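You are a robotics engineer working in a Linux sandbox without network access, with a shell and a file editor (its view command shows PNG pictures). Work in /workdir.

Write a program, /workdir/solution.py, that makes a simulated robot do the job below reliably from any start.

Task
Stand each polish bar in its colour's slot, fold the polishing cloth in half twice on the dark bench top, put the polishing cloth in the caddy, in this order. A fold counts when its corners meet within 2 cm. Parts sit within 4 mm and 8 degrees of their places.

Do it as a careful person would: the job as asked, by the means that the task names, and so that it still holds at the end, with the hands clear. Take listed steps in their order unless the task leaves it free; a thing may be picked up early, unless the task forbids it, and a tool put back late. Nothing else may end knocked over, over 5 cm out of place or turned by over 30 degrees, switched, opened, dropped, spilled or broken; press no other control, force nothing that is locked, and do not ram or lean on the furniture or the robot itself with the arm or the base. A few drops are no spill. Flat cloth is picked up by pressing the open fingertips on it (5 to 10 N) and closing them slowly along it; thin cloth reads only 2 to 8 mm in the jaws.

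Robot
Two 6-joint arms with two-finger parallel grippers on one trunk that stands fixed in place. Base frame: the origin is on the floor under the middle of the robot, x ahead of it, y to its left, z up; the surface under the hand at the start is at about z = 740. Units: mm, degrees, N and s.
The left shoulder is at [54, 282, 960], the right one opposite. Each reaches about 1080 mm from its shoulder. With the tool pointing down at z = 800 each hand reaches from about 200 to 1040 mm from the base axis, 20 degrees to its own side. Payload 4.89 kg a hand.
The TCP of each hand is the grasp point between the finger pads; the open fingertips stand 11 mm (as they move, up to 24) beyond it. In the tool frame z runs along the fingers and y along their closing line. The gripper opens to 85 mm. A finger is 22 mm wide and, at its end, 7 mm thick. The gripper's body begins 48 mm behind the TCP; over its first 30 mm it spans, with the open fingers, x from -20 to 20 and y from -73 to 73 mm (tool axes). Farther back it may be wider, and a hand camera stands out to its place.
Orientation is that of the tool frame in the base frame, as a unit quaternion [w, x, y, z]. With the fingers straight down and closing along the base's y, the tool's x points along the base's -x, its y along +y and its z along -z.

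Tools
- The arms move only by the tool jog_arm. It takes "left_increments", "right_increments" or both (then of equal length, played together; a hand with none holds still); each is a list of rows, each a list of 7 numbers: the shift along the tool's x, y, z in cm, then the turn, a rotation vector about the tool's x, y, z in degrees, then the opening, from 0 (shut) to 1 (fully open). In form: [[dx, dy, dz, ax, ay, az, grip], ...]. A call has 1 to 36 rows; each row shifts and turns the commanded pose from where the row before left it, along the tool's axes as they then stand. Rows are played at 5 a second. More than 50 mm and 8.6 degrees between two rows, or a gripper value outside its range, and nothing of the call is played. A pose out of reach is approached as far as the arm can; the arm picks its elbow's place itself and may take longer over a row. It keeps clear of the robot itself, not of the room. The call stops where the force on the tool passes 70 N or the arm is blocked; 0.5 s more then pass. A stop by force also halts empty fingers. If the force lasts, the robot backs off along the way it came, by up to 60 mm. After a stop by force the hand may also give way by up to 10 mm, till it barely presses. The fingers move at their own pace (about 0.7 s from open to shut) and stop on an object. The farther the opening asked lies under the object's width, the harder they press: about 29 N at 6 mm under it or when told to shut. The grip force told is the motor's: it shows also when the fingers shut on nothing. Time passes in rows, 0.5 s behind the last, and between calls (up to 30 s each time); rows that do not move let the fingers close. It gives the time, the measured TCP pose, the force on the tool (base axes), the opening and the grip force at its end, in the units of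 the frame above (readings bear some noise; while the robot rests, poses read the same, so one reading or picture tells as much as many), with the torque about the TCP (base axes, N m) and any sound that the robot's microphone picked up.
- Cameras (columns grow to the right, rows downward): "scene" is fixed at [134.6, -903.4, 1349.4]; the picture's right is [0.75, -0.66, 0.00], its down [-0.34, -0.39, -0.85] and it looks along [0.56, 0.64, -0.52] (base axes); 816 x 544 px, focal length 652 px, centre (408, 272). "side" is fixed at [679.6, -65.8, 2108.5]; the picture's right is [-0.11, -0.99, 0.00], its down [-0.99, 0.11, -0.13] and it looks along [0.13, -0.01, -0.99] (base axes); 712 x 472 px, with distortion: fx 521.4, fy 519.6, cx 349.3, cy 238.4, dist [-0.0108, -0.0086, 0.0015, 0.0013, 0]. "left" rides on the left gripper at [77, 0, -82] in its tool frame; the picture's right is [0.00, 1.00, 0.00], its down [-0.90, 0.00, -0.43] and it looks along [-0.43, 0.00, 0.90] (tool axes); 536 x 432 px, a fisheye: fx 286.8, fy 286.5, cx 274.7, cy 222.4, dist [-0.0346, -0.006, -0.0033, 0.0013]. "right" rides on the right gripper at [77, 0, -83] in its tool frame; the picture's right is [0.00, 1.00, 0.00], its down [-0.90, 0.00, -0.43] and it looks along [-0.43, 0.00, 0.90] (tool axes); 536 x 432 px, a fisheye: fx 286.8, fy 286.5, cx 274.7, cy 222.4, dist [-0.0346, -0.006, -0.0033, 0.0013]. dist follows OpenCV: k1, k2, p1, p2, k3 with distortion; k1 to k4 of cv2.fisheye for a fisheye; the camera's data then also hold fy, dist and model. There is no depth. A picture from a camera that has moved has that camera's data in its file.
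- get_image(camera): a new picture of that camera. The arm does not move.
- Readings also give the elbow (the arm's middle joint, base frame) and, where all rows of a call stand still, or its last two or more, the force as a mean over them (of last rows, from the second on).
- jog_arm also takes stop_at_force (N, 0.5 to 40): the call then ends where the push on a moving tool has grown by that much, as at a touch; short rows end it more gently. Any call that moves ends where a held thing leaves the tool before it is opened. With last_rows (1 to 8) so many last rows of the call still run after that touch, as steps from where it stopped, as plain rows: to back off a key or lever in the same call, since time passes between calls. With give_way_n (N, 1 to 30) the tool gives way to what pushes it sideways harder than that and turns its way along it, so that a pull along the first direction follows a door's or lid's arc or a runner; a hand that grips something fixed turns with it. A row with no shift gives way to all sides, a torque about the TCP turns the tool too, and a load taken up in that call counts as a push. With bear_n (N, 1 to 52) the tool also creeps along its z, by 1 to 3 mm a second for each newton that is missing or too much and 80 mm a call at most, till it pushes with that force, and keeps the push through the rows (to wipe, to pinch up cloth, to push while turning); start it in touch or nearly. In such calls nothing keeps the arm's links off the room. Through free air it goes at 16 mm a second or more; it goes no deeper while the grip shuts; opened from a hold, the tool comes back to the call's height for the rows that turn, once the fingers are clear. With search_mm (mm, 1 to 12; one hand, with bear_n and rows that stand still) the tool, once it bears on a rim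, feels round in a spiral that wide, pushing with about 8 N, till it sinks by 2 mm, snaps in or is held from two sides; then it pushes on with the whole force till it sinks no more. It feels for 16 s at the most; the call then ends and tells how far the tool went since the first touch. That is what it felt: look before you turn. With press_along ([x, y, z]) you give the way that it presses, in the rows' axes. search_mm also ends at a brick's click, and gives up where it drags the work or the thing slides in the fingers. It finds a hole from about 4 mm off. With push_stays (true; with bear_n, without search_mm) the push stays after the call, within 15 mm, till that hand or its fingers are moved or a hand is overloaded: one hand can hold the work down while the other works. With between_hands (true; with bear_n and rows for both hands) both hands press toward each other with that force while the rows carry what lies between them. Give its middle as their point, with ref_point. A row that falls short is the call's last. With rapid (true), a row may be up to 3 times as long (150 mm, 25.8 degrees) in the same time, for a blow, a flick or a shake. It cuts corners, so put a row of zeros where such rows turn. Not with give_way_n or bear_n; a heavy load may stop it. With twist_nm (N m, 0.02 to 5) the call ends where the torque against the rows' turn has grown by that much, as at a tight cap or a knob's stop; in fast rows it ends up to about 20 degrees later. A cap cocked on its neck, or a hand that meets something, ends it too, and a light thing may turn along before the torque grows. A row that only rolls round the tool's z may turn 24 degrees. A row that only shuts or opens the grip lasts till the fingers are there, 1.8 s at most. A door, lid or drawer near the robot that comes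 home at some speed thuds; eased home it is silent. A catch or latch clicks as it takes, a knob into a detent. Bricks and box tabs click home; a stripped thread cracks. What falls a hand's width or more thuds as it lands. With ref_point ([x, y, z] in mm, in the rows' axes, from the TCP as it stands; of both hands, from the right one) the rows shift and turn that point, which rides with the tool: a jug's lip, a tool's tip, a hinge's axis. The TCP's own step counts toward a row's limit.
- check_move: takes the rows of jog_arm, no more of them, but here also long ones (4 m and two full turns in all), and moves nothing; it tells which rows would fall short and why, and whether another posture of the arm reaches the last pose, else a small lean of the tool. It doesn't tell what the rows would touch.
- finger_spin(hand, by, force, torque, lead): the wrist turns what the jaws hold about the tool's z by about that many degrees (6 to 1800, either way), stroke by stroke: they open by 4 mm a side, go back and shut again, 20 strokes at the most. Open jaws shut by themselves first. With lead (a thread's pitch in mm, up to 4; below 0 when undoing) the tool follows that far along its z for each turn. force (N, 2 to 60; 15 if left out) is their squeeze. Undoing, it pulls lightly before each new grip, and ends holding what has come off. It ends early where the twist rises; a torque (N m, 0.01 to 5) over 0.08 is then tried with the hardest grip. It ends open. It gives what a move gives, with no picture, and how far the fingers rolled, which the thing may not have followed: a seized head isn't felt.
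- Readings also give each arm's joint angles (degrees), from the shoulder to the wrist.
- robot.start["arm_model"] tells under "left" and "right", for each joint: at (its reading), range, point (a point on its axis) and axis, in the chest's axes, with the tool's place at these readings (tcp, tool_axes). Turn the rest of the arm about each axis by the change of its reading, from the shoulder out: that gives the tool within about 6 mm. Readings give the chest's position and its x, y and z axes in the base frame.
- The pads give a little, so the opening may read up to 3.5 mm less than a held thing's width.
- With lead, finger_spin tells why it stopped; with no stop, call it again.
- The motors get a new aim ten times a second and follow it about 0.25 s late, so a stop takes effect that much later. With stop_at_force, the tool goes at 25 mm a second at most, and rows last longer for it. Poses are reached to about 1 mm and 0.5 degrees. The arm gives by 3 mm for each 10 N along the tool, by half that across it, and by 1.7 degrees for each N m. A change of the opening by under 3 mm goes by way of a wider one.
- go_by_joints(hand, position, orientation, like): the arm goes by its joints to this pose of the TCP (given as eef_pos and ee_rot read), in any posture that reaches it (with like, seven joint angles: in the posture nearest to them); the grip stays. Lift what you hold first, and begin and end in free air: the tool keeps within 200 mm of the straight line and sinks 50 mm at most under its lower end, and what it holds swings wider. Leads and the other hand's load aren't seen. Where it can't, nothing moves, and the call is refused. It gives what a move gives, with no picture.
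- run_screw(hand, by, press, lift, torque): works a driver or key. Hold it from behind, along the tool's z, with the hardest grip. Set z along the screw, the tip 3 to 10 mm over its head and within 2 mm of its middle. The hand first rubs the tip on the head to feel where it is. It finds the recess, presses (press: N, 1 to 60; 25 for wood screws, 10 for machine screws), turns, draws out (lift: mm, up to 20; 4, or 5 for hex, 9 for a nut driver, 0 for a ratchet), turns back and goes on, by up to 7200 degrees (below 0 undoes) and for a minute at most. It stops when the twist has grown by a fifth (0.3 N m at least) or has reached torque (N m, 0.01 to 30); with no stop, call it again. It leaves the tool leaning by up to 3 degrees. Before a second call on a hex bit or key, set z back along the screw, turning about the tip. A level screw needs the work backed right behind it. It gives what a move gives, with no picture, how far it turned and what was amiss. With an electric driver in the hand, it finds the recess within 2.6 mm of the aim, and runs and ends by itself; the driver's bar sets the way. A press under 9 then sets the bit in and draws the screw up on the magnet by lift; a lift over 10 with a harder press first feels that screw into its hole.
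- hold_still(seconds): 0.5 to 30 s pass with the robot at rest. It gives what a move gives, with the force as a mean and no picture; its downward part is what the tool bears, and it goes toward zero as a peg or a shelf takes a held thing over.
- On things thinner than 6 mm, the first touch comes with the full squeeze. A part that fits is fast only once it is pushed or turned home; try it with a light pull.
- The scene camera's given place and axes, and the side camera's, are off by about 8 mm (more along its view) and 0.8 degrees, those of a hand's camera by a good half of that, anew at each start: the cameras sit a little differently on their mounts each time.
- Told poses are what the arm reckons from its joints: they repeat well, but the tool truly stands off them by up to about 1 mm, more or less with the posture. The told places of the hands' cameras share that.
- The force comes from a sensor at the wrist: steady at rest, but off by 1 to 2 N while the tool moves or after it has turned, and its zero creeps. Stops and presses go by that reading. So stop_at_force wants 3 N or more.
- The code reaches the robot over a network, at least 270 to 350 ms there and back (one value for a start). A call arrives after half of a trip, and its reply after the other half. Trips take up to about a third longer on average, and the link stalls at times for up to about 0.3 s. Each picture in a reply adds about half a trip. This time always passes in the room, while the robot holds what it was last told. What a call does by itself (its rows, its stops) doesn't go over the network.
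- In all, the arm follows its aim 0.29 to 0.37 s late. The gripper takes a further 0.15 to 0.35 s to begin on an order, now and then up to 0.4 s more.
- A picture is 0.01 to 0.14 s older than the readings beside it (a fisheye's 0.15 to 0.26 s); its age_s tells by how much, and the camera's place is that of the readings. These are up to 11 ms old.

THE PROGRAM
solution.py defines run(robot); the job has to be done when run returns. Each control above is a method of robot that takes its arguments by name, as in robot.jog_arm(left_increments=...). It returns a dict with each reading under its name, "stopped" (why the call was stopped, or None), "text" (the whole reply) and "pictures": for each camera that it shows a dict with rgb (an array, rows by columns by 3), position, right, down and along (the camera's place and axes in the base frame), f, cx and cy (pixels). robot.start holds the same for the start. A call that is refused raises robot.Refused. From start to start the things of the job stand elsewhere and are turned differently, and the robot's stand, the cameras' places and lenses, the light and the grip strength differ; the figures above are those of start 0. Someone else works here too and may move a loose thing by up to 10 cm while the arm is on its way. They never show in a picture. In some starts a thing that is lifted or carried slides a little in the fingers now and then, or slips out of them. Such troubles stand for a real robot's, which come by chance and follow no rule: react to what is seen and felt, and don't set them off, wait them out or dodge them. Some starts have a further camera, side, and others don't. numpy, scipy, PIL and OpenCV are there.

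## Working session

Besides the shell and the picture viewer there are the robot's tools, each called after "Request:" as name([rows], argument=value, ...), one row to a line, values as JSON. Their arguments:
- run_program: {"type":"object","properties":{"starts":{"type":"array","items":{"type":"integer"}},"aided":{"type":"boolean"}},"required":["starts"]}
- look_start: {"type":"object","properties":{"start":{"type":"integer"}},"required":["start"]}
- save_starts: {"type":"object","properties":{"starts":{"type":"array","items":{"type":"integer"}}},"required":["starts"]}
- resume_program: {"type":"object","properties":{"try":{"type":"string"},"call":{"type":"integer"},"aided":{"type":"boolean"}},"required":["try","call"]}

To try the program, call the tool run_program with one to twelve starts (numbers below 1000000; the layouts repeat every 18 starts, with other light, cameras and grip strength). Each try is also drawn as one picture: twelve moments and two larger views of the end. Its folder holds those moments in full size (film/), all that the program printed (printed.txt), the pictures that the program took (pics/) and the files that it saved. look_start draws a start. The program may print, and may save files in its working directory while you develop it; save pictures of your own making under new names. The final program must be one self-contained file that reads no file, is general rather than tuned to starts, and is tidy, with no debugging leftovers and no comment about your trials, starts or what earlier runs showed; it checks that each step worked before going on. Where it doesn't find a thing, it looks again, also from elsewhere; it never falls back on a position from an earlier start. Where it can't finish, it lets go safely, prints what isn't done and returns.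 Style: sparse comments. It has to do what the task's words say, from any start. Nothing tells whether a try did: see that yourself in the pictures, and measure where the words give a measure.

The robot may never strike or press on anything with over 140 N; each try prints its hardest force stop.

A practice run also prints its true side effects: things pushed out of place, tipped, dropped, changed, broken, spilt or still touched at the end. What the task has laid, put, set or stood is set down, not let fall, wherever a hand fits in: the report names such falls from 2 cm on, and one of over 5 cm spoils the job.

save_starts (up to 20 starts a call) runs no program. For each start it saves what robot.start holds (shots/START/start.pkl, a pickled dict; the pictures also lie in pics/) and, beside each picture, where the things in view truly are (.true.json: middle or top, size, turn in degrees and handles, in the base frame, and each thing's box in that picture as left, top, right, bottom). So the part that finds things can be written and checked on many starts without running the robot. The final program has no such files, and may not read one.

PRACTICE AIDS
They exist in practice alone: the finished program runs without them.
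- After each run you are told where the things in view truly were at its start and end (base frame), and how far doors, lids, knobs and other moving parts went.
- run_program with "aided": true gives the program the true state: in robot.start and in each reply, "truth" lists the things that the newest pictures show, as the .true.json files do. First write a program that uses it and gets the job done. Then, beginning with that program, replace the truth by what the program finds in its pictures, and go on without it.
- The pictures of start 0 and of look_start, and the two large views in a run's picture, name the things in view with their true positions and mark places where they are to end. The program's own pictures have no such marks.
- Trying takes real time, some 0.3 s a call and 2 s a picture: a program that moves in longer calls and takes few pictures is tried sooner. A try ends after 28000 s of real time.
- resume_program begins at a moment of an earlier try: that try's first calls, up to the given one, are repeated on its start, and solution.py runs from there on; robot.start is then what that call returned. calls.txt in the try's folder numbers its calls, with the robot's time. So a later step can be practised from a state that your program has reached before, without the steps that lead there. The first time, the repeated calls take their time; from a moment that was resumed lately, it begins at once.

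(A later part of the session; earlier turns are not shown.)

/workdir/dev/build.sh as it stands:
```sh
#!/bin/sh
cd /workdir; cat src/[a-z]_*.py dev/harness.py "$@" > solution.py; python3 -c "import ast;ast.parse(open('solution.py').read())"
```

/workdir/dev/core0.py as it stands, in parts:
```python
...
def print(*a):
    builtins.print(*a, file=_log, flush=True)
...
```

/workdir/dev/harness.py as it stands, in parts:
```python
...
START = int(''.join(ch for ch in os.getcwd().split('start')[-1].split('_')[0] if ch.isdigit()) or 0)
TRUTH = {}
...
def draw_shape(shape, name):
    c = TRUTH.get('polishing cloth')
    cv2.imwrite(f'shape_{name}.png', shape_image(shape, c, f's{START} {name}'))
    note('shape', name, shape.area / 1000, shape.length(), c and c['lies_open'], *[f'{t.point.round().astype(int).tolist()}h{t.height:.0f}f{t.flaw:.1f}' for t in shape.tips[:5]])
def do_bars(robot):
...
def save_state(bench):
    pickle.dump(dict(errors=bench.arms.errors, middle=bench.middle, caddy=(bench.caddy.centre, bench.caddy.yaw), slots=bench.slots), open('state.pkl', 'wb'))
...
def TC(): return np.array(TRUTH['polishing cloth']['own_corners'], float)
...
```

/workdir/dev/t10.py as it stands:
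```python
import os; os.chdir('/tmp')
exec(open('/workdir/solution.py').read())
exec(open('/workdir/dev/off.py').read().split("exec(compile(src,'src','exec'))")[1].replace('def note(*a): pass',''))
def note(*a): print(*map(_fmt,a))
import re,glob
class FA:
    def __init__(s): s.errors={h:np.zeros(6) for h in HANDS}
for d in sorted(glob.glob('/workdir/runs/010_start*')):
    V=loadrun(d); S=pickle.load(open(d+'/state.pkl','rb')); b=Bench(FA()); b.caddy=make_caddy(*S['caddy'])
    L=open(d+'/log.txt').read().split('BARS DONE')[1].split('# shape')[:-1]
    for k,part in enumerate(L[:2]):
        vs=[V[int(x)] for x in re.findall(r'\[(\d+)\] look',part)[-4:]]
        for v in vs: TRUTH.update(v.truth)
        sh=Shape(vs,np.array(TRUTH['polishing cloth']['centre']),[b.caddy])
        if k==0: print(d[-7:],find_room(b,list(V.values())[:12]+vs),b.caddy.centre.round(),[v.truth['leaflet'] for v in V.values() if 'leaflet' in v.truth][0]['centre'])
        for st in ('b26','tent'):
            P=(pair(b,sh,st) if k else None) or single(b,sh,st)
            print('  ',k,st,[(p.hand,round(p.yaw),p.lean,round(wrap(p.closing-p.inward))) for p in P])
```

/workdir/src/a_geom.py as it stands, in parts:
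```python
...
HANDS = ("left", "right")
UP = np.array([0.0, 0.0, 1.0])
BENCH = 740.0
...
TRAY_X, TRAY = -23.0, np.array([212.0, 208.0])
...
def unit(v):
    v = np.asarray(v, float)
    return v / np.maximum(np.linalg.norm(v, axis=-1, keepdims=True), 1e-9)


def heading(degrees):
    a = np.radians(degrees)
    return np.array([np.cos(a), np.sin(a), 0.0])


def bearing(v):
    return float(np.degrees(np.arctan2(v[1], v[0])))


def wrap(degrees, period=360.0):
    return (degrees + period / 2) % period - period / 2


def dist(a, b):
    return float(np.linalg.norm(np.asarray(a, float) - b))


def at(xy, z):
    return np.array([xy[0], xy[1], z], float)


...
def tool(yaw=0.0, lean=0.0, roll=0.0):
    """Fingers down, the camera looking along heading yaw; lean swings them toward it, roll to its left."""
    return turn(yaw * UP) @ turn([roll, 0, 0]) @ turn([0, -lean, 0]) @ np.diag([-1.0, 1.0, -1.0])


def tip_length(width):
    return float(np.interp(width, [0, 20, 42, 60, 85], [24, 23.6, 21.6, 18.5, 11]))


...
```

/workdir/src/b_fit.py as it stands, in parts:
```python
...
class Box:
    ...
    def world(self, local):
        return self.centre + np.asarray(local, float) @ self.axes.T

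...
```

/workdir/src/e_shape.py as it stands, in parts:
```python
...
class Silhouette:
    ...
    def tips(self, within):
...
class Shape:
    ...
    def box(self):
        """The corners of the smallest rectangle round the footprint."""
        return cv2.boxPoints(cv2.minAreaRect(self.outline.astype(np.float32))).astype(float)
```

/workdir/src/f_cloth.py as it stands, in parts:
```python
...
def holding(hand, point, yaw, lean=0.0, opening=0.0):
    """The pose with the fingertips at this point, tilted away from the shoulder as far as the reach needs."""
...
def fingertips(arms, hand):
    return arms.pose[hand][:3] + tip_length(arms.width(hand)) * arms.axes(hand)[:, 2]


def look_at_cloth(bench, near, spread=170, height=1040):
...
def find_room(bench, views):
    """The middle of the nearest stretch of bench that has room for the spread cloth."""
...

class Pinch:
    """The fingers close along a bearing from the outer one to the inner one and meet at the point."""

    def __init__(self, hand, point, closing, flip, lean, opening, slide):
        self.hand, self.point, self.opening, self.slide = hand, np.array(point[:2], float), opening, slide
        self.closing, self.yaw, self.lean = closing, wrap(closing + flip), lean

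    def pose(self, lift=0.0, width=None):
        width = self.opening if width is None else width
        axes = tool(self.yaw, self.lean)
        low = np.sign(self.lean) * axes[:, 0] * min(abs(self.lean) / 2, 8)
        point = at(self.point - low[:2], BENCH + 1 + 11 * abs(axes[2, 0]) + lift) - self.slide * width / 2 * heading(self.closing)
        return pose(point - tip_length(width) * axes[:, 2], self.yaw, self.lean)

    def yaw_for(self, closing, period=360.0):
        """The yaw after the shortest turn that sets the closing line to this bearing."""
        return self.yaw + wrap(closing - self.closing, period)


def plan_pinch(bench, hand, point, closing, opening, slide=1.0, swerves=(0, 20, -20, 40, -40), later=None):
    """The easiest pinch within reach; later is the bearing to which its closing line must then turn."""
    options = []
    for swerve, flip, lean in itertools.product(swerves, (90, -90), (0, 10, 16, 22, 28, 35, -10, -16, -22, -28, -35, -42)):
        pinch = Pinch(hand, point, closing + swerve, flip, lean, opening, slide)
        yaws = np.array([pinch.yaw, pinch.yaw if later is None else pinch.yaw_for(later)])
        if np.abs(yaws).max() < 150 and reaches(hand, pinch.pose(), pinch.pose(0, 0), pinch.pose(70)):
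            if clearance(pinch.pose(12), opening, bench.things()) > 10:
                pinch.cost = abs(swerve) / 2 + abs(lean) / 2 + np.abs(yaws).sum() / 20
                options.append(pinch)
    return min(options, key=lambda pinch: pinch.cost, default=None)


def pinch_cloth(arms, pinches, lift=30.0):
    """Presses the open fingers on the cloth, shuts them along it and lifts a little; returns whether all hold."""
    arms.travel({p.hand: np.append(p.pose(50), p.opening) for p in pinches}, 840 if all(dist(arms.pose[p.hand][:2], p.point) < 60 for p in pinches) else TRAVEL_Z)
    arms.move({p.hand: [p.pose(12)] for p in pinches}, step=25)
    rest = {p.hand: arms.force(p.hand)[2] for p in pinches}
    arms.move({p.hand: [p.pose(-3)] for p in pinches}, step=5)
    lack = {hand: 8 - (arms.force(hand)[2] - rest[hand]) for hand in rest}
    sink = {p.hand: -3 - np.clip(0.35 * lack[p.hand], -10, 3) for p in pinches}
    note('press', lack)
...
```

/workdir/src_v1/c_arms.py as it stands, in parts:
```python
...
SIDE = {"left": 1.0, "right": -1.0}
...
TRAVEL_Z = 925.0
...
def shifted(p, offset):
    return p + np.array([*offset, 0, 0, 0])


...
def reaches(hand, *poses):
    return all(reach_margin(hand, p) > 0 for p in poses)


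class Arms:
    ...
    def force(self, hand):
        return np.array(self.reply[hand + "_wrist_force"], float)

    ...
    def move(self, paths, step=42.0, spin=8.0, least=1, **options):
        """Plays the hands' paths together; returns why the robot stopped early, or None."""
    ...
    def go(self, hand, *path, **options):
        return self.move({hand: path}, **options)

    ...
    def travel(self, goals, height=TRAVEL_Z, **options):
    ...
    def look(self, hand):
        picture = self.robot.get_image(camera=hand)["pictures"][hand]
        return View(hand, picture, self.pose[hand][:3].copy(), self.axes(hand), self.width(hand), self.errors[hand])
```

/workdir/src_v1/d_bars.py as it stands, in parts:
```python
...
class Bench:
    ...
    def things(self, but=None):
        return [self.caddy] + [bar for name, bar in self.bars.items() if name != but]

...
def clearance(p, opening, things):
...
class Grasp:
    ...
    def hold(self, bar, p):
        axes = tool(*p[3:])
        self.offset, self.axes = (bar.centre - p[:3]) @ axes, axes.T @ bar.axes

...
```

```bash
cd /workdir && python3 - <<'E'
s=open('src/f_cloth.py').read()
a=s.index('class Pinch')
s=s[:a]+'''class Pinch:
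    """The inner finger stands at the point and the outer one closes on it along the bearing."""

    def __init__(self, hand, point, closing, flip, lean, opening):
        self.hand, self.point, self.opening = hand, np.array(point[:2], float), opening
        self.closing, self.yaw, self.lean = closing, wrap(closing + flip), lean

    def pose(self, lift=0.0, width=None):
        width = self.opening if width is None else width
        axes = tool(self.yaw, self.lean)
        low = np.sign(self.lean) * axes[:, 0] * min(abs(self.lean) / 2, 8)
        point = at(self.point - low[:2], BENCH + 1 + 11 * abs(axes[2, 0]) + lift) - width / 2 * heading(self.closing)
        return pose(point - tip_length(width) * axes[:, 2], self.yaw, self.lean)


def plan_pinch(bench, hand, edge, inward, flap, turned=0.0, swerves=(0, 20, -20, 40, -40)):
    """The easiest pinch of so much cloth from a point of its edge, for a hand that must then turn by so much."""
    options = []
    for swerve, flip, lean in itertools.product(swerves, (90, -90), (0, 10, 16, 22, 28, 35, -10, -16, -22, -28, -35, -42)):
        pinch = Pinch(hand, edge + flap * heading(inward)[:2], inward + swerve, flip, lean, flap + 18)
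        pinch.last_yaw = pinch.yaw + turned - swerve
        if max(abs(pinch.yaw), abs(pinch.last_yaw)) < 160 and reaches(hand, pinch.pose(), pinch.pose(0, 0), pinch.pose(70)):
            if clearance(pinch.pose(12), pinch.opening, bench.things()) > 10:
                pinch.cost = abs(swerve) / 2 + abs(lean) / 2 + abs(pinch.yaw) / 20 + max(abs(pinch.last_yaw) - 90, 0) + abs(pinch.last_yaw) / 20
                options.append(pinch)
    return min(options, key=lambda pinch: pinch.cost, default=None)


HAND_BALLS = np.array([(0, 0, 0, 30), (0, 42, -50, 34), (0, -42, -50, 34), (77, 0, -82, 36), (0, 0, -110, 52), (0, 0, -170, 55), (0, 0, -240, 65)])


def hand_gap(p, q):
    a, b = (r[:3] + HAND_BALLS[:, :3] @ tool(*r[3:6]).T for r in (p, q))
    return (np.linalg.norm(a[:, None] - b, axis=-1) - HAND_BALLS[:, 3] - HAND_BALLS[:, 3:]).min()


def pinch_cloth(arms, pinches, lift=30.0):
    """Presses the open fingers on the cloth, shuts them along it and lifts a little; returns whether all hold."""
    arms.travel({p.hand: np.append(p.pose(50), p.opening) for p in pinches}, 840 if all(dist(arms.pose[p.hand][:2], p.point) < 60 for p in pinches) else TRAVEL_Z)
    arms.move({p.hand: [p.pose(12)] for p in pinches}, step=25)
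    rest = {p.hand: arms.force(p.hand)[2] for p in pinches}
    arms.move({p.hand: [p.pose(-3)] for p in pinches}, step=5)
    lack = {hand: 8 - (arms.force(hand)[2] - rest[hand]) for hand in rest}
    sink = {p.hand: -3 - np.clip(0.35 * lack[p.hand], -10, 3) for p in pinches}
    note('press', lack)
    shares = np.linspace(1, 0, 9)
    arms.move({p.hand: [np.append(p.pose(sink[p.hand] + 2.4, s * p.opening), s * p.opening) for s in shares] for p in pinches})
    arms.move({p.hand: [shifted(arms.pose[p.hand], lift * UP)] for p in pinches}, step=12)
    return all(holds_cloth(arms, p.hand) for p in pinches)


def holds_cloth(arms, hand):
    return arms.width(hand) > 0.7


def let_go(arms, hands, opening=56, lift=70):
    arms.move({hand: [np.append(shifted(arms.pose[hand], 3 * UP), opening)] for hand in hands}, least=5)
    arms.move({hand: [shifted(arms.pose[hand], lift * UP)] for hand in hands}, step=20)


def lay_from_one(bench, pinch):
    """Hangs the cloth from one point and draws it out on the bench."""
    arms, hand, yaw = bench.arms, pinch.hand, pinch.last_yaw
    x, y = bench.middle[0] + 10, bench.middle[1] - 170
    arms.go(hand, holding(hand, at(pinch.point, 900), pinch.yaw), holding(hand, at(pinch.point / 2 + (x / 2, y / 2 + 100), 1180), yaw),
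            holding(hand, np.array([x, y, 1180]), yaw), step=30)
    arms.go(hand, *(holding(hand, np.array([x, y + 480 * t, 1180 - 430 * t]), yaw) for t in np.linspace(0.2, 1, 5)), step=25)
    note('lay', arms.width(hand))
    let_go(arms, [hand])
    return np.array([x, y + 280])


def lay_from_two(bench, pinches):
    """Stretches the cloth between the hands, lets it hang and draws it over the bench's edge onto the top."""
    arms = bench.arms
    span = pinches[0].point - pinches[1].point
    middle, width, line = (pinches[0].point + pinches[1].point) / 2, np.linalg.norm(span) - 6, bearing(span)
    taken = {p.hand: np.clip(p.yaw + 90 - line, -150, 150) for p in pinches}
    last = {p.hand: p.last_yaw for p in pinches}

    def both(centre, z, width, share=1.0, yaws=last):
        return {p.hand: holding(p.hand, at(centre, z) + SIDE[p.hand] * width / 2 * heading(line + share * (90 - line)),
                                p.yaw + share * (yaws[p.hand] - p.yaw)) for p in pinches}

    def follow(*steps, **options):
        return arms.move({hand: [step[hand] for step in steps] for hand in HANDS}, **options)

    above, front = bench.middle - (100, 0), bench.middle - (185, 0)
    follow(both(middle, 880, width, 0), both((middle + above) / 2, 1080, width, 0.5, taken), both(above, 1100, width, 1, taken), step=28)
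    follow(both(above, 1100, max(width + 30, 325), 1, taken), step=2.5, stop_at_force=4)
    width = dist(*(fingertips(arms, hand) for hand in HANDS)) - 12
    note('stretched', width + 12, 'gap', hand_gap(*both(above, 1100, width).values()))
    length = 275 if width > 275 else 305
    follow(both(above, 1100, width), both(front - (45, 0), 1100, width), both(front - (45, 0), BENCH + length - 45, width), step=24)
    follow(both(front + (40, 0), BENCH + length - 75, width), *(both(front + (40 + length * t, 0), BENCH + 10 + (length - 85) * (1 - t), width) for t in (0.33, 0.67, 1)), step=22)
    note('lay', *[fingertips(arms, h) for h in HANDS], *[arms.pose[h][3:] for h in HANDS]); dbg(arms, HANDS)
    let_go(arms, HANDS)
    return bench.middle


def pair_pinches(bench, tips):
    """Pinches for a left and a right tip, with the turns that the hands make till the cloth is laid."""
    line, pinches = bearing(tips[0].point - tips[1].point), []
    for hand, tip in zip(HANDS, tips):
        inward = wrap(tip.inward + 90 - line)
        last = (45 if abs(inward) < 90 else -135) * SIDE[hand]
        pinches.append(plan_pinch(bench, hand, tip.point, tip.inward, 26 if tip.height > 5 else 31, 90 - line + wrap(last - inward)))
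    if all(pinches) and min(hand_gap(*(p.pose(lift, width) for p in pinches)) for lift, width in ((0, None), (0, 0))) > 12:
        return pinches
    return None


def fold(bench, pinches, goals, floor, roll=0.0, sweep=0.0):
    """Carries the pinched edge over in an arc and lets it go at the goals."""
    arms, paths = bench.arms, {}
    for p, goal in zip(pinches, goals):
        run, paths[p.hand] = goal - p.point, []
        for t, rise in ((0.12, 0.15), (0.3, 0.3), (0.5, 0.38), (0.7, 0.29), (0.88, 0.13), (1, 0)):
            point = at(p.point + t * run, BENCH + floor + rise * np.linalg.norm(run))
            paths[p.hand].append(holding(p.hand, point, p.yaw + min(1.4 * t, 1) * (p.last_yaw - p.yaw)))
    arms.move(paths, step=16)
    dbg(arms, list(paths))
    arms.move({p.hand: [np.append(shifted(arms.pose[p.hand], 2 * UP), 50)] for p in pinches}, least=5)
    if sweep:
        arms.move({p.hand: [shifted(arms.pose[p.hand], at(sweep * unit(goal - p.point), -3))] for p, goal in zip(pinches, goals)}, step=10)
    arms.move({p.hand: [shifted(arms.pose[p.hand], 70 * UP)] for p in pinches}, step=20)
'''
open('src/f_cloth.py','w').write(s)
E
cat >> dev/harness.py <<'E'
def dbg(arms, hands):
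    for h in hands:
        arms.look(h); L = (TC() - arms.pose[h][:3]) @ arms.axes(h); k = np.linalg.norm(L - (0, 0, 20), axis=1).argsort()
        note('INTOOL', h, k[0], L[k[0]], k[1], L[k[1]], 'w', arms.width(h))
def true_k(tip, tol=9):
    e = np.linalg.norm(TC()[:, :2] - tip.point, axis=1)
    return int(e.argmin()) if e.min() < tol else None
def gaps():
    C = TC(); return ' '.join(f'{i}{j}:{dist(C[i], C[j]):.0f}' for i, j in itertools.combinations(range(4), 2))
E
cat > dev/m5.py <<'E'
def pair(bench, shape, k):
    options = []
    for left, right in itertools.permutations(shape.tips, 2):
        span = left.point - right.point
        length, line = np.linalg.norm(span), bearing(span)
        a, b = true_k(left, 30), true_k(right, 30)
        if a is None or b is None or (a - b) % 2 == 0 or not 150 < length < 360 or abs(line - 90) > 75: continue
        off = dist(TC()[a, :2], left.point) + dist(TC()[b, :2], right.point)
        options.append((off + left.flaw + right.flaw + (START % 2) * (left.point[0] + right.point[0]) / 100, left, right))
    for cost, left, right in sorted(options, key=lambda option: option[0]):
        pinches = pair_pinches(bench, (left, right))
        if pinches:
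            note('pair', cost, left.point, right.point, left.height, right.height, *[(round(p.yaw), round(p.last_yaw), p.lean) for p in pinches])
            return pinches
def single(bench, shape):
    for tip, hand in sorted(itertools.product(shape.tips, HANDS), key=lambda o: o[0].flaw + 5 * (o[1] == "right") + 8 * (true_k(o[0]) is None)):
        pinch = plan_pinch(bench, hand, tip.point, tip.inward, 26 if tip.height > 5 else 31, wrap(-90 - tip.inward))
        if pinch: return [pinch]
def flat(shape, k):
    B = shape.box(); C = TC()
    return TRUTH['polishing cloth']['lies_open'] > 0.94 and all(min(dist(c[:2], b) for b in B) < 12 + 2 * k for c in C)
def order(B):
    B = B[np.argsort(B[:, 0])]
    return [B[:2][np.argsort(-B[:2, 1])], B[2:][np.argsort(-B[2:, 1])]]
def main(robot):
    arms, bench = do_bars(robot)
    near = np.array(TRUTH['polishing cloth']['centre'][:2])
    for k in range(7):
        shape = look_at_cloth(bench, near); draw_shape(shape, str(k)); note('TRUE', TC())
        if k == 0:
            bench.middle = find_room(bench, bench.views + [s.view for s in shape.silhouettes]); note('ROOM', bench.middle)
            save_state(bench)
        if flat(shape, k): break
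        if k == 6: return
        pinches = (pair(bench, shape, k) if k else None) or single(bench, shape)
        near = shape.centre
        ok = pinch_cloth(arms, pinches); dbg(arms, [p.hand for p in pinches])
        if not ok:
            let_go(arms, [p.hand for p in pinches]); continue
        near = lay_from_two(bench, pinches) if len(pinches) == 2 else lay_from_one(bench, pinches[0])
    note('FLAT', robot.n)
    folds(bench, robot)
def folds(bench, robot):
    arms = bench.arms
    N, F = order(TC()); pinches, goals = [], []
    for i, hand in enumerate(HANDS):
        inward = bearing(unit(N[i] - F[i]) + unit(F[1 - i] - F[i])); landing = bearing(unit(F[i] - N[i]) + unit(N[1 - i] - N[i]))
        flap = 26 if F[i][2] > 745 else 31
        pinches.append(plan_pinch(bench, hand, F[i][:2], inward, flap, -90 * SIDE[hand]))
        goals.append(N[i][:2] + (flap - 3) * heading(landing)[:2])
    note('fold1', N, F, *[(round(p.yaw), round(p.last_yaw), p.lean) for p in pinches])
    ok = pinch_cloth(arms, pinches, 15); dbg(arms, HANDS)
    fold(bench, pinches, goals, 12)
    shape = look_at_cloth(bench, (N[0] + N[1])[:2] / 2 + (75, 0), 130, 980); draw_shape(shape, 'f1'); note('FOLD1', robot.n, TC(), gaps())
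    N, F = order(shape.box())
    share, flap, sweep = [(0.5, 34, 0), (0.3, 34, 0), (0.5, 34, 45), (0.3, 28, 45)][START // 2 % 4]
    a, b = (N[i] + share * (F[i] - N[i]) for i in (0, 1))
    p = plan_pinch(bench, 'left', a, bearing(b - a), flap)
    note('fold2', share, flap, sweep)
    ok = pinch_cloth(arms, [p], 20); dbg(arms, ['left'])
    fold(bench, [p], [b + (flap - 3) * unit(a - b)], 16, sweep=sweep)
    shape = look_at_cloth(bench, (a + 3 * b) / 4, 120, 980); draw_shape(shape, 'f2'); note('FOLD2', robot.n, TC(), gaps())
    N, F = order(shape.box())
    a, b = (N[0] + F[0]) / 2, (N[1] + F[1]) / 2
    p = plan_pinch(bench, 'right', a, bearing(b - a), 42, wrap(-90 - bearing(b - a)))
    ok = pinch_cloth(arms, [p], 20); dbg(arms, ['right'])
    tray = bench.caddy.world([TRAY_X, 0, 0]); H = lambda xy, z: holding('right', at(xy, z), p.last_yaw)
    end = tray[:2] + (0, dist(a, b) / 2 - 40); start = tray[:2] - (0, 80)
    arms.go('right', H(p.point - (0, 60), 860), H(p.point - (0, 100), 960), H(start, 960), step=22); dbg(arms, ['right'])
    arms.go('right', H(start, 885), H(start + (0, 25), 860), H(end, 764), step=12); dbg(arms, ['right'])
    let_go(arms, ['right'], 50, 120); arms.look('right'); note('CADDY', robot.n, TC(), gaps())
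E
dev/build.sh dev/m5.py; python3 - <<'E'
s=open('/workdir/dev/t10.py').read()
s=s[:s.index("        for st in ('b26'")]+"""        P=(pair(b,sh,k) if k else None) or single(b,sh)
        print('  ',k,[(p.hand,round(p.yaw),round(p.last_yaw),p.lean) for p in P])
"""
s=s.replace('010_start*','012_start[12]*').replace('L[:2]','L[:4]')
open('/workdir/dev/t10.py','w').write(s)
E
python3 dev/t10.py
```

```text
_start1 [790  40] [ 843. -420.  758.] [1157.0, -414.0, 873.0]
   0 [('left', -40, 0, 22)]
pair 9.99 [870.9, 116.6] [715.3, -73.1] 1.00 9.00 (-115, -45, 0) (12, 45, 0)
   1 [('left', -115, -45, 0), ('right', 12, 45, 0)]
pair 10.42 [865.7, 113.8] [714.5, -71.6] 2.00 10.00 (-119, -45, 0) (13, 45, 0)
   2 [('left', -119, -45, 0), ('right', 13, 45, 0)]
pair 15.27 [935.5, 199.1] [934.6, -120.7] 12.00 11.00 (-56, -45, 0) (46, 45, 10)
   3 [('left', -56, -45, 0), ('right', 46, 45, 10)]
start10 [840  40] [ 893. -371.  758.] [1178.0, -321.0, 873.0]
   0 [('left', -27, 0, 16)]
   1 [('left', -149, 0, 0)]
pair 10.19 [809.2, 360.9] [633.8, 80.1] 9.00 4.00 (-136, -45, 0) (106, 45, 0)
   2 [('left', -136, -45, 0), ('right', 106, 45, 0)]
pair 15.80 [801.5, 353.1] [637.3, 83.1] 12.00 13.00 (-152, -45, 0) (107, 45, 0)
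   3 [('left', -152, -45, 0), ('right', 107, 45, 0)]
start11 [790  40] [ 833. -321.  758.] [1119.0, -236.0, 873.0]
   0 [('left', -22, 0, 22)]
pair 11.13 [907.1, 105.8] [682.0, -69.0] 2.00 10.00 (-112, -45, 0) (-4, 45, 0)
   1 [('left', -112, -45, 0), ('right', -4, 45, 0)]
pair 16.71 [937.9, 203.5] [936.7, -119.9] 8.00 12.00 (-50, -45, 10) (43, 45, 10)
   2 [('left', -50, -45, 10), ('right', 43, 45, 10)]
pair 15.07 [664.8, 212.3] [677.8, -118.4] 4.00 5.00 (-137, -45, 0) (129, 45, 0)
   3 [('left', -137, -45, 0), ('right', 129, 45, 0)]
_start2 [790  40] [ 843. -420.  758.] [1114.0, -382.0, 873.0]
   0 [('left', -43, 0, 35)]
pair 10.16 [833.8, 124.7] [790.2, -35.3] 1.00 3.00 (-120, -45, 0) (70, 45, 0)
   1 [('left', -120, -45, 0), ('right', 70, 45, 0)]
pair 7.54 [673.2, 164.3] [738.7, -160.0] 1.00 1.00 (-127, -45, 0) (147, 45, 0)
   2 [('left', -127, -45, 0), ('right', 147, 45, 0)]
pair 27.39 [813.9, 137.5] [694.0, -100.2] 7.00 20.00 (-85, -45, 0) (150, 45, 0)
   3 [('left', -85, -45, 0), ('right', 150, 45, 0)]
```

```bash
cd /workdir; ls; ls dev src; wc -l src/*.py dev/*.py; cat src/a_geom.py
```

```text
dev
pics
runs
shots
solution.py
src
src_v1
start0
dev:
build.sh
cam.py
core0.py
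e1.py
e2.py
e3.py
e4.py
harness.py
m0.png
m1.png
m1.py
m2.png
m2.py
m3.py
m4.py
m5.py
mont.py
off.py
rk.py
shapes.py
sheet.py
sum.py
sum2.py
t.png
t1.py
t10.py
t11.py
t2.py
t3.py
t4.py
t5.py
t6.py
t7.py
t8.py
t9.py
tile.py

src:
a_geom.py
b_fit.py
c_arms.py
d_bars.py
e_shape.py
f_cloth.py
   207 src/a_geom.py
   281 src/b_fit.py
   122 src/c_arms.py
   359 src/d_bars.py
   145 src/e_shape.py
   171 src/f_cloth.py
    20 dev/cam.py
    92 dev/core0.py
    31 dev/e1.py
    23 dev/e2.py
    30 dev/e3.py
    21 dev/e4.py
   107 dev/harness.py
     8 dev/m1.py
    13 dev/m2.py
    25 dev/m3.py
    66 dev/m4.py
    71 dev/m5.py
    10 dev/mont.py
    40 dev/off.py
     6 dev/rk.py
    12 dev/shapes.py
     6 dev/sheet.py
    10 dev/sum.py
     9 dev/sum2.py
    21 dev/t1.py
    17 dev/t10.py
    16 dev/t11.py
    31 dev/t2.py
    16 dev/t3.py
    27 dev/t4.py
    16 dev/t5.py
    27 dev/t6.py
    17 dev/t7.py
    12 dev/t8.py
    20 dev/t9.py
    13 dev/tile.py
  2118 total
"""Pack the polishing kit: bars into their slots, cloth spread, folded twice and laid in the caddy."""
import itertools

import cv2
import numpy as np
from scipy import ndimage
from scipy.optimize import least_squares, linear_sum_assignment
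from scipy.spatial.transform import Rotation

HANDS = ("left", "right")
UP = np.array([0.0, 0.0, 1.0])
BENCH = 740.0

COLOURS = ("black", "brown", "white", "green", "blue", "red")
TONES = {  # log(red / green), log(blue / green) and their spreads
    "black": (0.05, -0.03, 0.12, 0.12), "brown": (0.38, -0.36, 0.09, 0.15), "white": (0.03, -0.07, 0.11, 0.14),
    "green": (-0.48, -0.45, 0.24, 0.24), "blue": (-0.31, 0.42, 0.2, 0.26), "red": (1.02, -0.1, 0.42, 0.24),
    "wood": (0.29, -0.42, 0.16, 0.22), "bench": (0.0, 0.0, 0.08, 0.1),
}

BAR, BAR_ROUNDING = np.array([36.0, 26.0, 75.0]), 2.5
CADDY = np.array([274.0, 224.0, 36.0])  # its x points to the row of slots
CADDY_FLOOR = 8.0
TRAY_X, TRAY = -23.0, np.array([212.0, 208.0])
SLOT_X, SLOT = 109.5, np.array([39.0, 29.0])
SLOT_YS = 35.0 * np.arange(2.5, -3, -1)


class Failure(Exception):
    pass


# ---------------------------------------------------------------- geometry

def unit(v):
    v = np.asarray(v, float)
    return v / np.maximum(np.linalg.norm(v, axis=-1, keepdims=True), 1e-9)


def heading(degrees):
    a = np.radians(degrees)
    return np.array([np.cos(a), np.sin(a), 0.0])


def bearing(v):
    return float(np.degrees(np.arctan2(v[1], v[0])))


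def wrap(degrees, period=360.0):
    return (degrees + period / 2) % period - period / 2


def dist(a, b):
    return float(np.linalg.norm(np.asarray(a, float) - b))


def at(xy, z):
    return np.array([xy[0], xy[1], z], float)


def turn(vector):
    return Rotation.from_rotvec(vector, degrees=True).as_matrix()


def rotvec(R):
    return Rotation.from_matrix(R).as_rotvec(degrees=True)


def tool(yaw=0.0, lean=0.0, roll=0.0):
    """Fingers down, the camera looking along heading yaw; lean swings them toward it, roll to its left."""
    return turn(yaw * UP) @ turn([roll, 0, 0]) @ turn([0, -lean, 0]) @ np.diag([-1.0, 1.0, -1.0])


def tip_length(width):
    return float(np.interp(width, [0, 20, 42, 60, 85], [24, 23.6, 21.6, 18.5, 11]))


def box_points(xs, ys, zs):
    return np.array(list(itertools.product(xs, ys, zs)), float)


# ---------------------------------------------------------------- pictures

class View:
    """A picture of a hand camera with the tool pose at which it was taken."""

    def __init__(self, hand, picture, tcp, axes, width, error):
        self.hand, self.tcp, self.axes, self.width = hand, tcp, axes, width
        self.rgb = np.ascontiguousarray(picture["rgb"], np.uint8)
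        self.focal = np.array([picture["f"], picture.get("fy", picture["f"])])
        self.centre = np.array([picture["cx"], picture["cy"]])
        self.fisheye = picture.get("model") == "fisheye"
        self.k = np.array(picture.get("dist", np.zeros(5)), float)
        frame = np.column_stack([picture["right"], picture["down"], picture["along"]])
        self.told = np.array(picture["position"], float), Rotation.from_matrix(frame).as_matrix()
        self.correct(error)
        self.colour = cv2.GaussianBlur(self.rgb.astype(np.float32), (0, 0), 0.7)
        self.tones = self._tones()
        self._maps = {}

    def corrected(self, error):
        position, frame = self.told
        return position + frame @ error[:3], frame @ turn(error[3:])

    def correct(self, error):
        self.position, self.frame = self.corrected(error)
        self.clear = self._clear_mask()

    def _radius(self, theta):
        t = theta * theta
        return theta * (1 + t * (self.k[0] + t * (self.k[1] + t * (self.k[2] + t * self.k[3]))))

    def project(self, points, pose=None):
        position, frame = pose or (self.position, self.frame)
        c = (np.asarray(points, float) - position) @ frame
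        r = np.maximum(np.hypot(c[..., 0], c[..., 1]), 1e-9)
        theta = np.minimum(np.arctan2(r, c[..., 2]), 1.5)
        radius = self._radius(theta) if self.fisheye else np.tan(theta)
        return self.centre + self.focal * c[..., :2] * (radius / r)[..., None]

    def local_rays(self, pixels):
        m = (np.asarray(pixels, float) - self.centre) / self.focal
        r = np.maximum(np.hypot(m[..., 0], m[..., 1]), 1e-9)
        theta = r.copy() if self.fisheye else np.arctan(r)
        for _ in range(8 * self.fisheye):
            theta += r - self._radius(theta)
        return np.concatenate([m * (np.sin(theta) / r)[..., None], np.cos(theta)[..., None]], -1)

    def rays(self, pixels):
        return self.local_rays(pixels) @ self.frame.T

    def on_level(self, pixels, z):
        d = self.rays(pixels)
        return self.position + d * ((z - self.position[2]) / np.minimum(d[..., 2], -1e-3))[..., None]

    def outline(self, points):
        """Pixel outline of the convex hull of the points."""
        a, b = np.triu_indices(len(points), 1)
        t = np.linspace(0, 1, 5)[:, None, None]
        pixels = self.project(points[a] * t + points[b] * (1 - t)).reshape(-1, 2)
        return cv2.convexHull(np.round(pixels).astype(np.int32))

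    def _clear_mask(self):
        clear = np.zeros(self.rgb.shape[:2], np.uint8)
        cv2.circle(clear, self.centre.astype(int).tolist(), int(0.99 * self.focal[0]), 1, -1)
        w, tip = self.width / 2, tip_length(self.width)
        parts = [box_points((-38, 32), (-40, 40), (-70, -52))]
        for s in (-1, 1):
            parts.append(box_points((-13, 13), (s * (w - 1), s * (w + 16)), (tip + 1.5, tip - 42)))
            parts.append(np.vstack([box_points((-19, 19), (s * w, s * (w + 33)), (tip - 30, tip - 50)),
                                    box_points((-22, 22), (s * 8, s * 76), (-62, -72))]))
        for part in parts:
            cv2.fillConvexPoly(clear, self.outline(self.tcp + part @ self.axes.T), 0)
        return clear

    def _tones(self):
        """Red and blue against green, and lightness, as logarithms relative to the bench top."""
        log = np.log(self.colour + 4)
        pixels = self.project(Plan((660, -560), (1020, 560), 8).points(BENCH))
        seen = self.sample(log, pixels)[self.sees(pixels)]
        seen = seen[(np.ptp(seen, axis=1) < 0.25) & (seen.mean(1) > 4.0)]
        log -= np.median(seen, 0) if len(seen) > 20 else np.float32(4.95)
        return np.dstack([log[..., 0] - log[..., 1], log[..., 2] - log[..., 1], log.mean(2)])

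    def likeness(self, name):
        """How much each pixel looks like the named colour, from 0 to 1."""
        if name not in self._maps:
            red, blue, light = np.moveaxis(self.tones, -1, 0)
            if name == "cloth":
                value = np.clip((-blue - np.maximum(1.5 * red, -3 * red)) / 0.36, 0, 1) * (light > -1.3)
            else:
                r, b, r_spread, b_spread = TONES[name]
                value = np.exp(-0.5 * (((red - r) / r_spread) ** 2 + ((blue - b) / b_spread) ** 2) ** 2)
            if name == "black":
                value *= np.clip((-light - 0.15) / 0.35, 0, 1)
            elif name == "white":
                value *= np.clip((light - 1.5 * blue - 0.08) / 0.22, 0, 1)
            self._maps[name] = value.astype(np.float32)
        return self._maps[name]

    def sample(self, image, pixels):
        flat = np.asarray(pixels, np.float32).reshape(-1, 2)
        padded = np.pad(flat, ((0, 1024 - len(flat) % 1024), (0, 0))).reshape(-1, 1024, 2)
        values = cv2.remap(image, padded, None, cv2.INTER_LINEAR, borderValue=0)
        values = values.reshape(-1, *image.shape[2:])[:len(flat)]
        return values.reshape(*np.shape(pixels)[:-1], *image.shape[2:])

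    def sees(self, pixels):
        return self.sample(self.clear * 255, pixels) > 250


class Plan:
    """A raster over the bench as seen from above: rows run along x, columns along y."""

    def __init__(self, low, high, step):
        self.low, self.step = np.array(low, float), step
        self.xy = np.stack(np.meshgrid(*(np.arange(a, b, step) for a, b in zip(low, high)), indexing="ij"), -1)
        self.shape = self.xy.shape[:2]

    def points(self, z):
        return np.concatenate([self.xy, np.full((*self.shape, 1), z)], -1)

    def place(self, col_row):
        return self.low + np.asarray(col_row, float)[..., ::-1] * self.step

    def cell(self, xy):
        return ((np.asarray(xy, float)[..., :2] - self.low) / self.step)[..., ::-1]
```

```bash
cd /workdir; cat src/c_arms.py; cat src/e_shape.py
```

```text
# ---------------------------------------------------------------- arms

SIDE = {"left": 1.0, "right": -1.0}
OTHER = {"left": "right", "right": "left"}
SHOULDER = {hand: np.array([60.0, 420.0 * side, 960.0]) for hand, side in SIDE.items()}
TRAVEL_Z = 925.0


def pose(point, yaw=0.0, lean=0.0, roll=0.0):
    return np.array([*point, yaw, lean, roll], float)


def shifted(p, offset):
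    return p + np.array([*offset, 0, 0, 0])


def raised(p, z):
    return shifted(p, (0, 0, max(z - p[2], 0)))


def angles_of(axes, near_yaw=0.0):
    yaw, roll, pitch = Rotation.from_matrix(axes @ tool()).as_euler("ZXY", degrees=True)
    return near_yaw + wrap(yaw - near_yaw), -pitch, roll


def reach_margin(hand, p):
    """Millimetres of stretch, or degrees of joint travel, that the arm has left at this pose."""
    side, axes = SIDE[hand], tool(*p[3:6])
    wrist = p[:3] - 242 * axes[:, 2] - SHOULDER[hand]
    azimuth = bearing(wrist) + side * np.degrees(np.arcsin(min(134 / np.hypot(*wrist[:2]), 1)))
    normal = heading(azimuth + 90)
    link = unit(np.cross(axes[:, 2], normal))
    stretch = np.linalg.norm((wrist - 100 * link) @ np.column_stack([heading(azimuth), UP]))
    spin = np.degrees(np.arctan2(axes[:, 1] @ link, -axes[:, 0] @ link))
    tilt = np.degrees(np.arcsin(abs(axes[:, 2] @ normal)))
    return min(800 - stretch, stretch - 300, 160 - abs(spin), 165 - abs(p[3] - azimuth), 65 - tilt)


def reaches(hand, *poses):
    return all(reach_margin(hand, p) > 0 for p in poses)


class Arms:
    """Moves the hands through poses (x, y, z, yaw, lean, roll); a seventh number is the opening in mm."""

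    def __init__(self, robot):
        self.robot = robot
        self.errors = {hand: np.zeros(6) for hand in HANDS}
        self.pose = {hand: np.zeros(6) for hand in HANDS}
        self._note(robot.start)
        self.opening = {hand: min(self.width(hand), 85.0) for hand in HANDS}

    def _note(self, reply):
        self.reply = reply
        for hand in HANDS:
            w, *vector = reply[hand + "_ee_rot"]
            axes = Rotation.from_quat([*vector, w]).as_matrix()
            self.pose[hand] = pose(reply[hand + "_eef_pos"], *angles_of(axes, self.pose[hand][3]))

    def width(self, hand):
        return float(self.reply[hand + "_gripper_width"])

    def force(self, hand):
        return np.array(self.reply[hand + "_wrist_force"], float)

    def axes(self, hand):
        return tool(*self.pose[hand][3:])

    def move(self, paths, step=42.0, spin=8.0, least=1, **options):
        """Plays the hands' paths together; returns why the robot stopped early, or None."""
        now = {hand: np.append(self.pose[hand], self.opening[hand]) for hand in paths}
        rows = {hand: [] for hand in paths}
        for k in range(max(map(len, paths.values()))):
            goals = {hand: np.append(path[min(k, len(path) - 1)], now[hand][6])[:7] for hand, path in paths.items()}
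            count = int(np.ceil(max(least, *(dist(goals[h][:3], now[h][:3]) / step for h in paths),
                                    *(np.abs(goals[h] - now[h])[3:6].sum() / spin for h in paths))))
            for hand in paths:
                for a, b in itertools.pairwise(np.linspace(now[hand], goals[hand], count + 1)):
                    axes = tool(*a[3:6])
                    rows[hand].append([*((b - a)[:3] @ axes / 10), *rotvec(axes.T @ tool(*b[3:6])), np.clip(b[6] / 85, 0, 1)])
            now = goals
        total = len(next(iter(rows.values())))
        for part in np.array_split(np.arange(total), -(-total // 36)):
            chunk = {hand: np.array(rows[hand])[part] for hand in paths}
            self._note(self.robot.jog_arm(**{h + "_increments": c.tolist() for h, c in chunk.items()}, **options))
            self.opening.update({hand: 85 * c[-1, 6] for hand, c in chunk.items()})
            if self.reply["stopped"]:
                return self.reply["stopped"]
        return None

    def go(self, hand, *path, **options):
        return self.move({hand: path}, **options)

    def grip(self, hand, opening):
        return self.go(hand, np.append(self.pose[hand], opening))

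    def route(self, hand, goal, height=TRAVEL_Z):
        """Up, across and down to the goal; the high parts are drawn in where the arm is too short."""
        corners = []
        for end in (self.pose[hand], goal):
            corner = raised(end[:6], height)
            for _ in range(40):
                if reaches(hand, corner):
                    break
                corner = shifted(corner, -4 * heading(bearing(corner[:3] - SHOULDER[hand])))
            corners.append(np.append(corner, end[6:]))
        return [*corners, goal]

    def travel(self, goals, height=TRAVEL_Z, **options):
        goals = dict(goals)
        if len(goals) == 1:
            (hand, goal), = goals.items()
            idle = OTHER[hand]
            if SIDE[idle] * (self.pose[idle][1] - goal[1]) < 420:
                goals[idle] = pose((560, 480 * SIDE[idle], 1000))
        return self.move({hand: self.route(hand, goal, height) for hand, goal in goals.items()}, **options)

    def look(self, hand):
        picture = self.robot.get_image(camera=hand)["pictures"][hand]
        return View(hand, picture, self.pose[hand][:3].copy(), self.axes(hand), self.width(hand), self.errors[hand])


# ---------------------------------------------------------------- seeing the cloth

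RING_STEP = 1.5


def resampled(ring):
    """The closed outline, smoothed, counter-clockwise and in even steps."""
    if cv2.contourArea(ring.astype(np.float32), oriented=True) < 0:
        ring = ring[::-1]
    ring = ndimage.gaussian_filter1d(ring, 1.0, axis=0, mode="wrap")
    ring = np.vstack([ring, ring[:1]])
    run = np.concatenate([[0], np.cumsum(np.linalg.norm(np.diff(ring, axis=0), axis=1))])
    return np.column_stack([np.interp(np.arange(0, run[-1], RING_STEP), run, column) for column in ring.T])


def largest_ring(mask, plan):
    contours = cv2.findContours(mask.astype(np.uint8), cv2.RETR_EXTERNAL, cv2.CHAIN_APPROX_NONE)[0]
    contour = max(contours, key=cv2.contourArea, default=None)
    if contour is None or cv2.contourArea(contour) * plan.step ** 2 < 600:
        return None
    return resampled(plan.place(contour[:, 0]))


def fit_line(points):
    middle = points.mean(0)
    way = np.linalg.svd(points - middle, full_matrices=False)[2][0]
    return middle, way * np.sign(way @ (points[-1] - points[0]))


def cross(a, b):
    return a[..., 0] * b[..., 1] - a[..., 1] * b[..., 0]


class Silhouette:
    """The cloth as one view shows it, laid on the level of the bench."""

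    def __init__(self, view, plan, others):
        self.view, self.plan = view, plan
        points = plan.points(BENCH + 1)
        pixels = view.project(points)
        self.seen = view.sees(pixels)
        for other in others:
            self.seen[::2, ::2] &= ~other.hides(view.position, points[::2, ::2])
        self.seen = ndimage.minimum_filter(self.seen, 3)
        self.mask = self.seen & (view.sample(view.likeness("cloth"), pixels) > 0.5)
        self.light = view.sample(view.tones[..., 2].copy(), pixels)

    def tips(self, within):
        ring = largest_ring(self.mask & within, self.plan)
        if ring is None:
            return []
        cols, rows = np.round(self.plan.cell(ring)).astype(int).T
        free = ndimage.minimum_filter1d(ndimage.minimum_filter(self.seen & within, 5)[rows, cols], 25, mode="wrap")
        before, after = (np.roll(ring, k, 0) - ring for k in (10, -10))
        angle = np.degrees(np.arctan2(cross(after, before), (after * before).sum(1))) % 360
        sharpest = (angle == ndimage.minimum_filter1d(angle, 17, mode="wrap")) & (angle < 150) & free
        return [Apex(self, np.roll(ring, -i, 0)) for i in np.flatnonzero(sharpest)]


class Apex:
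    """A convex point of a silhouette; the ring begins there."""

    def __init__(self, silhouette, ring):
        self.view, self.point = silhouette.view, ring[0]
        sides = ring[:40], np.roll(ring[::-1], 1, 0)[:40]
        (a, u), (b, v) = (fit_line(side[4:22]) for side in sides)
        self.ways = u, v
        self.angle = np.degrees(np.arctan2(cross(u, v), u @ v)) % 360
        meeting = a + u * cross(b - a, v) / max(cross(u, v), 0.05)
        self.blunt = (self.point - meeting) @ unit(u + v)
        self.bend = max(np.ptp(cross(side[4:] - side[4], unit(side[-1] - side[4]))) for side in sides)
        self.flare = abs(np.degrees(np.arccos(unit(sides[0][-1] - sides[0][20]) @ unit(sides[1][-1] - sides[1][20]) * 0.999)) - 90)
        inner = self.point + unit(u + v) * 7 + box_points(np.arange(0, 30, 3), np.arange(0, 30, 3), [0])[:, :2] @ np.array([u, v])
        self.rough = np.std(self.view.sample(silhouette.light, silhouette.plan.cell(inner)))

    def at_height(self, z):
        eye = self.view.position
        return self.point + (eye[:2] - self.point) * ((np.asarray(z, float)[..., None] - 1) / (eye[2] - BENCH - 1))


class Tip:
    """A convex point of the cloth as several views show it; flaw tells how unlike a bare corner it is."""

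    def __init__(self, apexes, height, missed):
        places = np.array([apex.at_height(height) for apex in apexes])
        self.point, self.height, self.apexes = places.mean(0), height, apexes
        self.inward = bearing(sum(unit(sum(apex.ways)) for apex in apexes))
        self.scatter = np.linalg.norm(places - self.point, axis=1).mean()
        self.missed = missed
        self.angle, self.blunt, self.bend, self.flare, self.rough = (np.median([getattr(apex, k) for apex in apexes]) for k in ("angle", "blunt", "bend", "flare", "rough"))
        self.flaw = (abs(self.angle - 90) / 15 + min(self.bend, 9) / 4 + max(self.blunt - 2, 0) / 2 + self.scatter / 2 + missed
                     + min(height - 1, 12) / 5)


class Shape:
    """The cloth's footprint on the bench and its tips."""

    def __init__(self, views, near, others, radius=350):
        self.plan = plan = Plan(near[:2] - radius, near[:2] + radius, 1.5)
        self.silhouettes = [Silhouette(view, plan, others) for view in views]
        footprint = np.zeros(plan.shape, bool)
        for height in (1, 6, 12, 20, 30):
            seen, cloth = zip(*(self._lifted(s, height) for s in self.silhouettes))
            footprint |= (np.sum(cloth, 0) == np.sum(seen, 0)) & (np.sum(seen, 0) >= (1 if height == 1 else min(3, len(views))))
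        self.outline, self.area, self.tips = largest_ring(footprint, plan), 0.0, []
        if self.outline is not None:
            self.area = cv2.contourArea(self.outline.astype(np.float32))
            self.centre = self.outline.mean(0)
            inside = cv2.fillPoly(np.zeros(plan.shape, np.uint8), [np.round(plan.cell(self.outline)).astype(np.int32)], 1)
            self._match([s.tips(ndimage.maximum_filter(inside, 61) > 0) for s in self.silhouettes])

    def _lifted(self, silhouette, height):
        eye = silhouette.view.position
        scale = (eye[2] - BENCH - 1) / (eye[2] - BENCH - height)
        matrix = np.column_stack([scale * np.eye(2), (1 - scale) * self.plan.cell(eye)])
        flags = cv2.INTER_NEAREST | cv2.WARP_INVERSE_MAP
        return [cv2.warpAffine(m.astype(np.uint8), matrix, m.shape[::-1], flags=flags) for m in (silhouette.seen, silhouette.mask)]

    def _match(self, groups):
        heights = np.arange(1.0, 60.0)
        found = []
        for first in itertools.chain(*groups):
            rest = [group for group in groups if group and first not in group]
            gaps = [np.array([np.linalg.norm(a.at_height(heights) - first.at_height(heights), axis=1) for a in group]) for group in rest]
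            cost = sum(np.minimum(gap.min(0), 8) for gap in gaps) + heights / 25
            k = cost.argmin()
            apexes = [first] + [group[gap[:, k].argmin()] for group, gap in zip(rest, gaps) if gap[:, k].min() < 8]
            cell = tuple(np.round(self.plan.cell(first.point)).astype(int)[::-1])
            viewers = sum(ndimage.minimum_filter(s.seen[cell[0] - 12:cell[0] + 13, cell[1] - 12:cell[1] + 13], 25).any() for s in self.silhouettes)
            if len(apexes) > 1 or len(groups) == 1:
                found.append(Tip(apexes, heights[k], max(viewers - len(apexes), 0)))
        for tip in sorted(found, key=lambda tip: (-len(tip.apexes), tip.scatter)):
            if not any(dist(tip.point, other.point) < 14 or set(tip.apexes) & set(other.apexes) for other in self.tips):
                self.tips.append(tip)
        self.tips.sort(key=lambda tip: tip.flaw)

    def length(self):
        hull = cv2.convexHull(self.outline.astype(np.float32))[:, 0]
        return np.linalg.norm(hull[:, None] - hull, axis=-1).max()

    def box(self):
        """The corners of the smallest rectangle round the footprint."""
        return cv2.boxPoints(cv2.minAreaRect(self.outline.astype(np.float32))).astype(float)
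```

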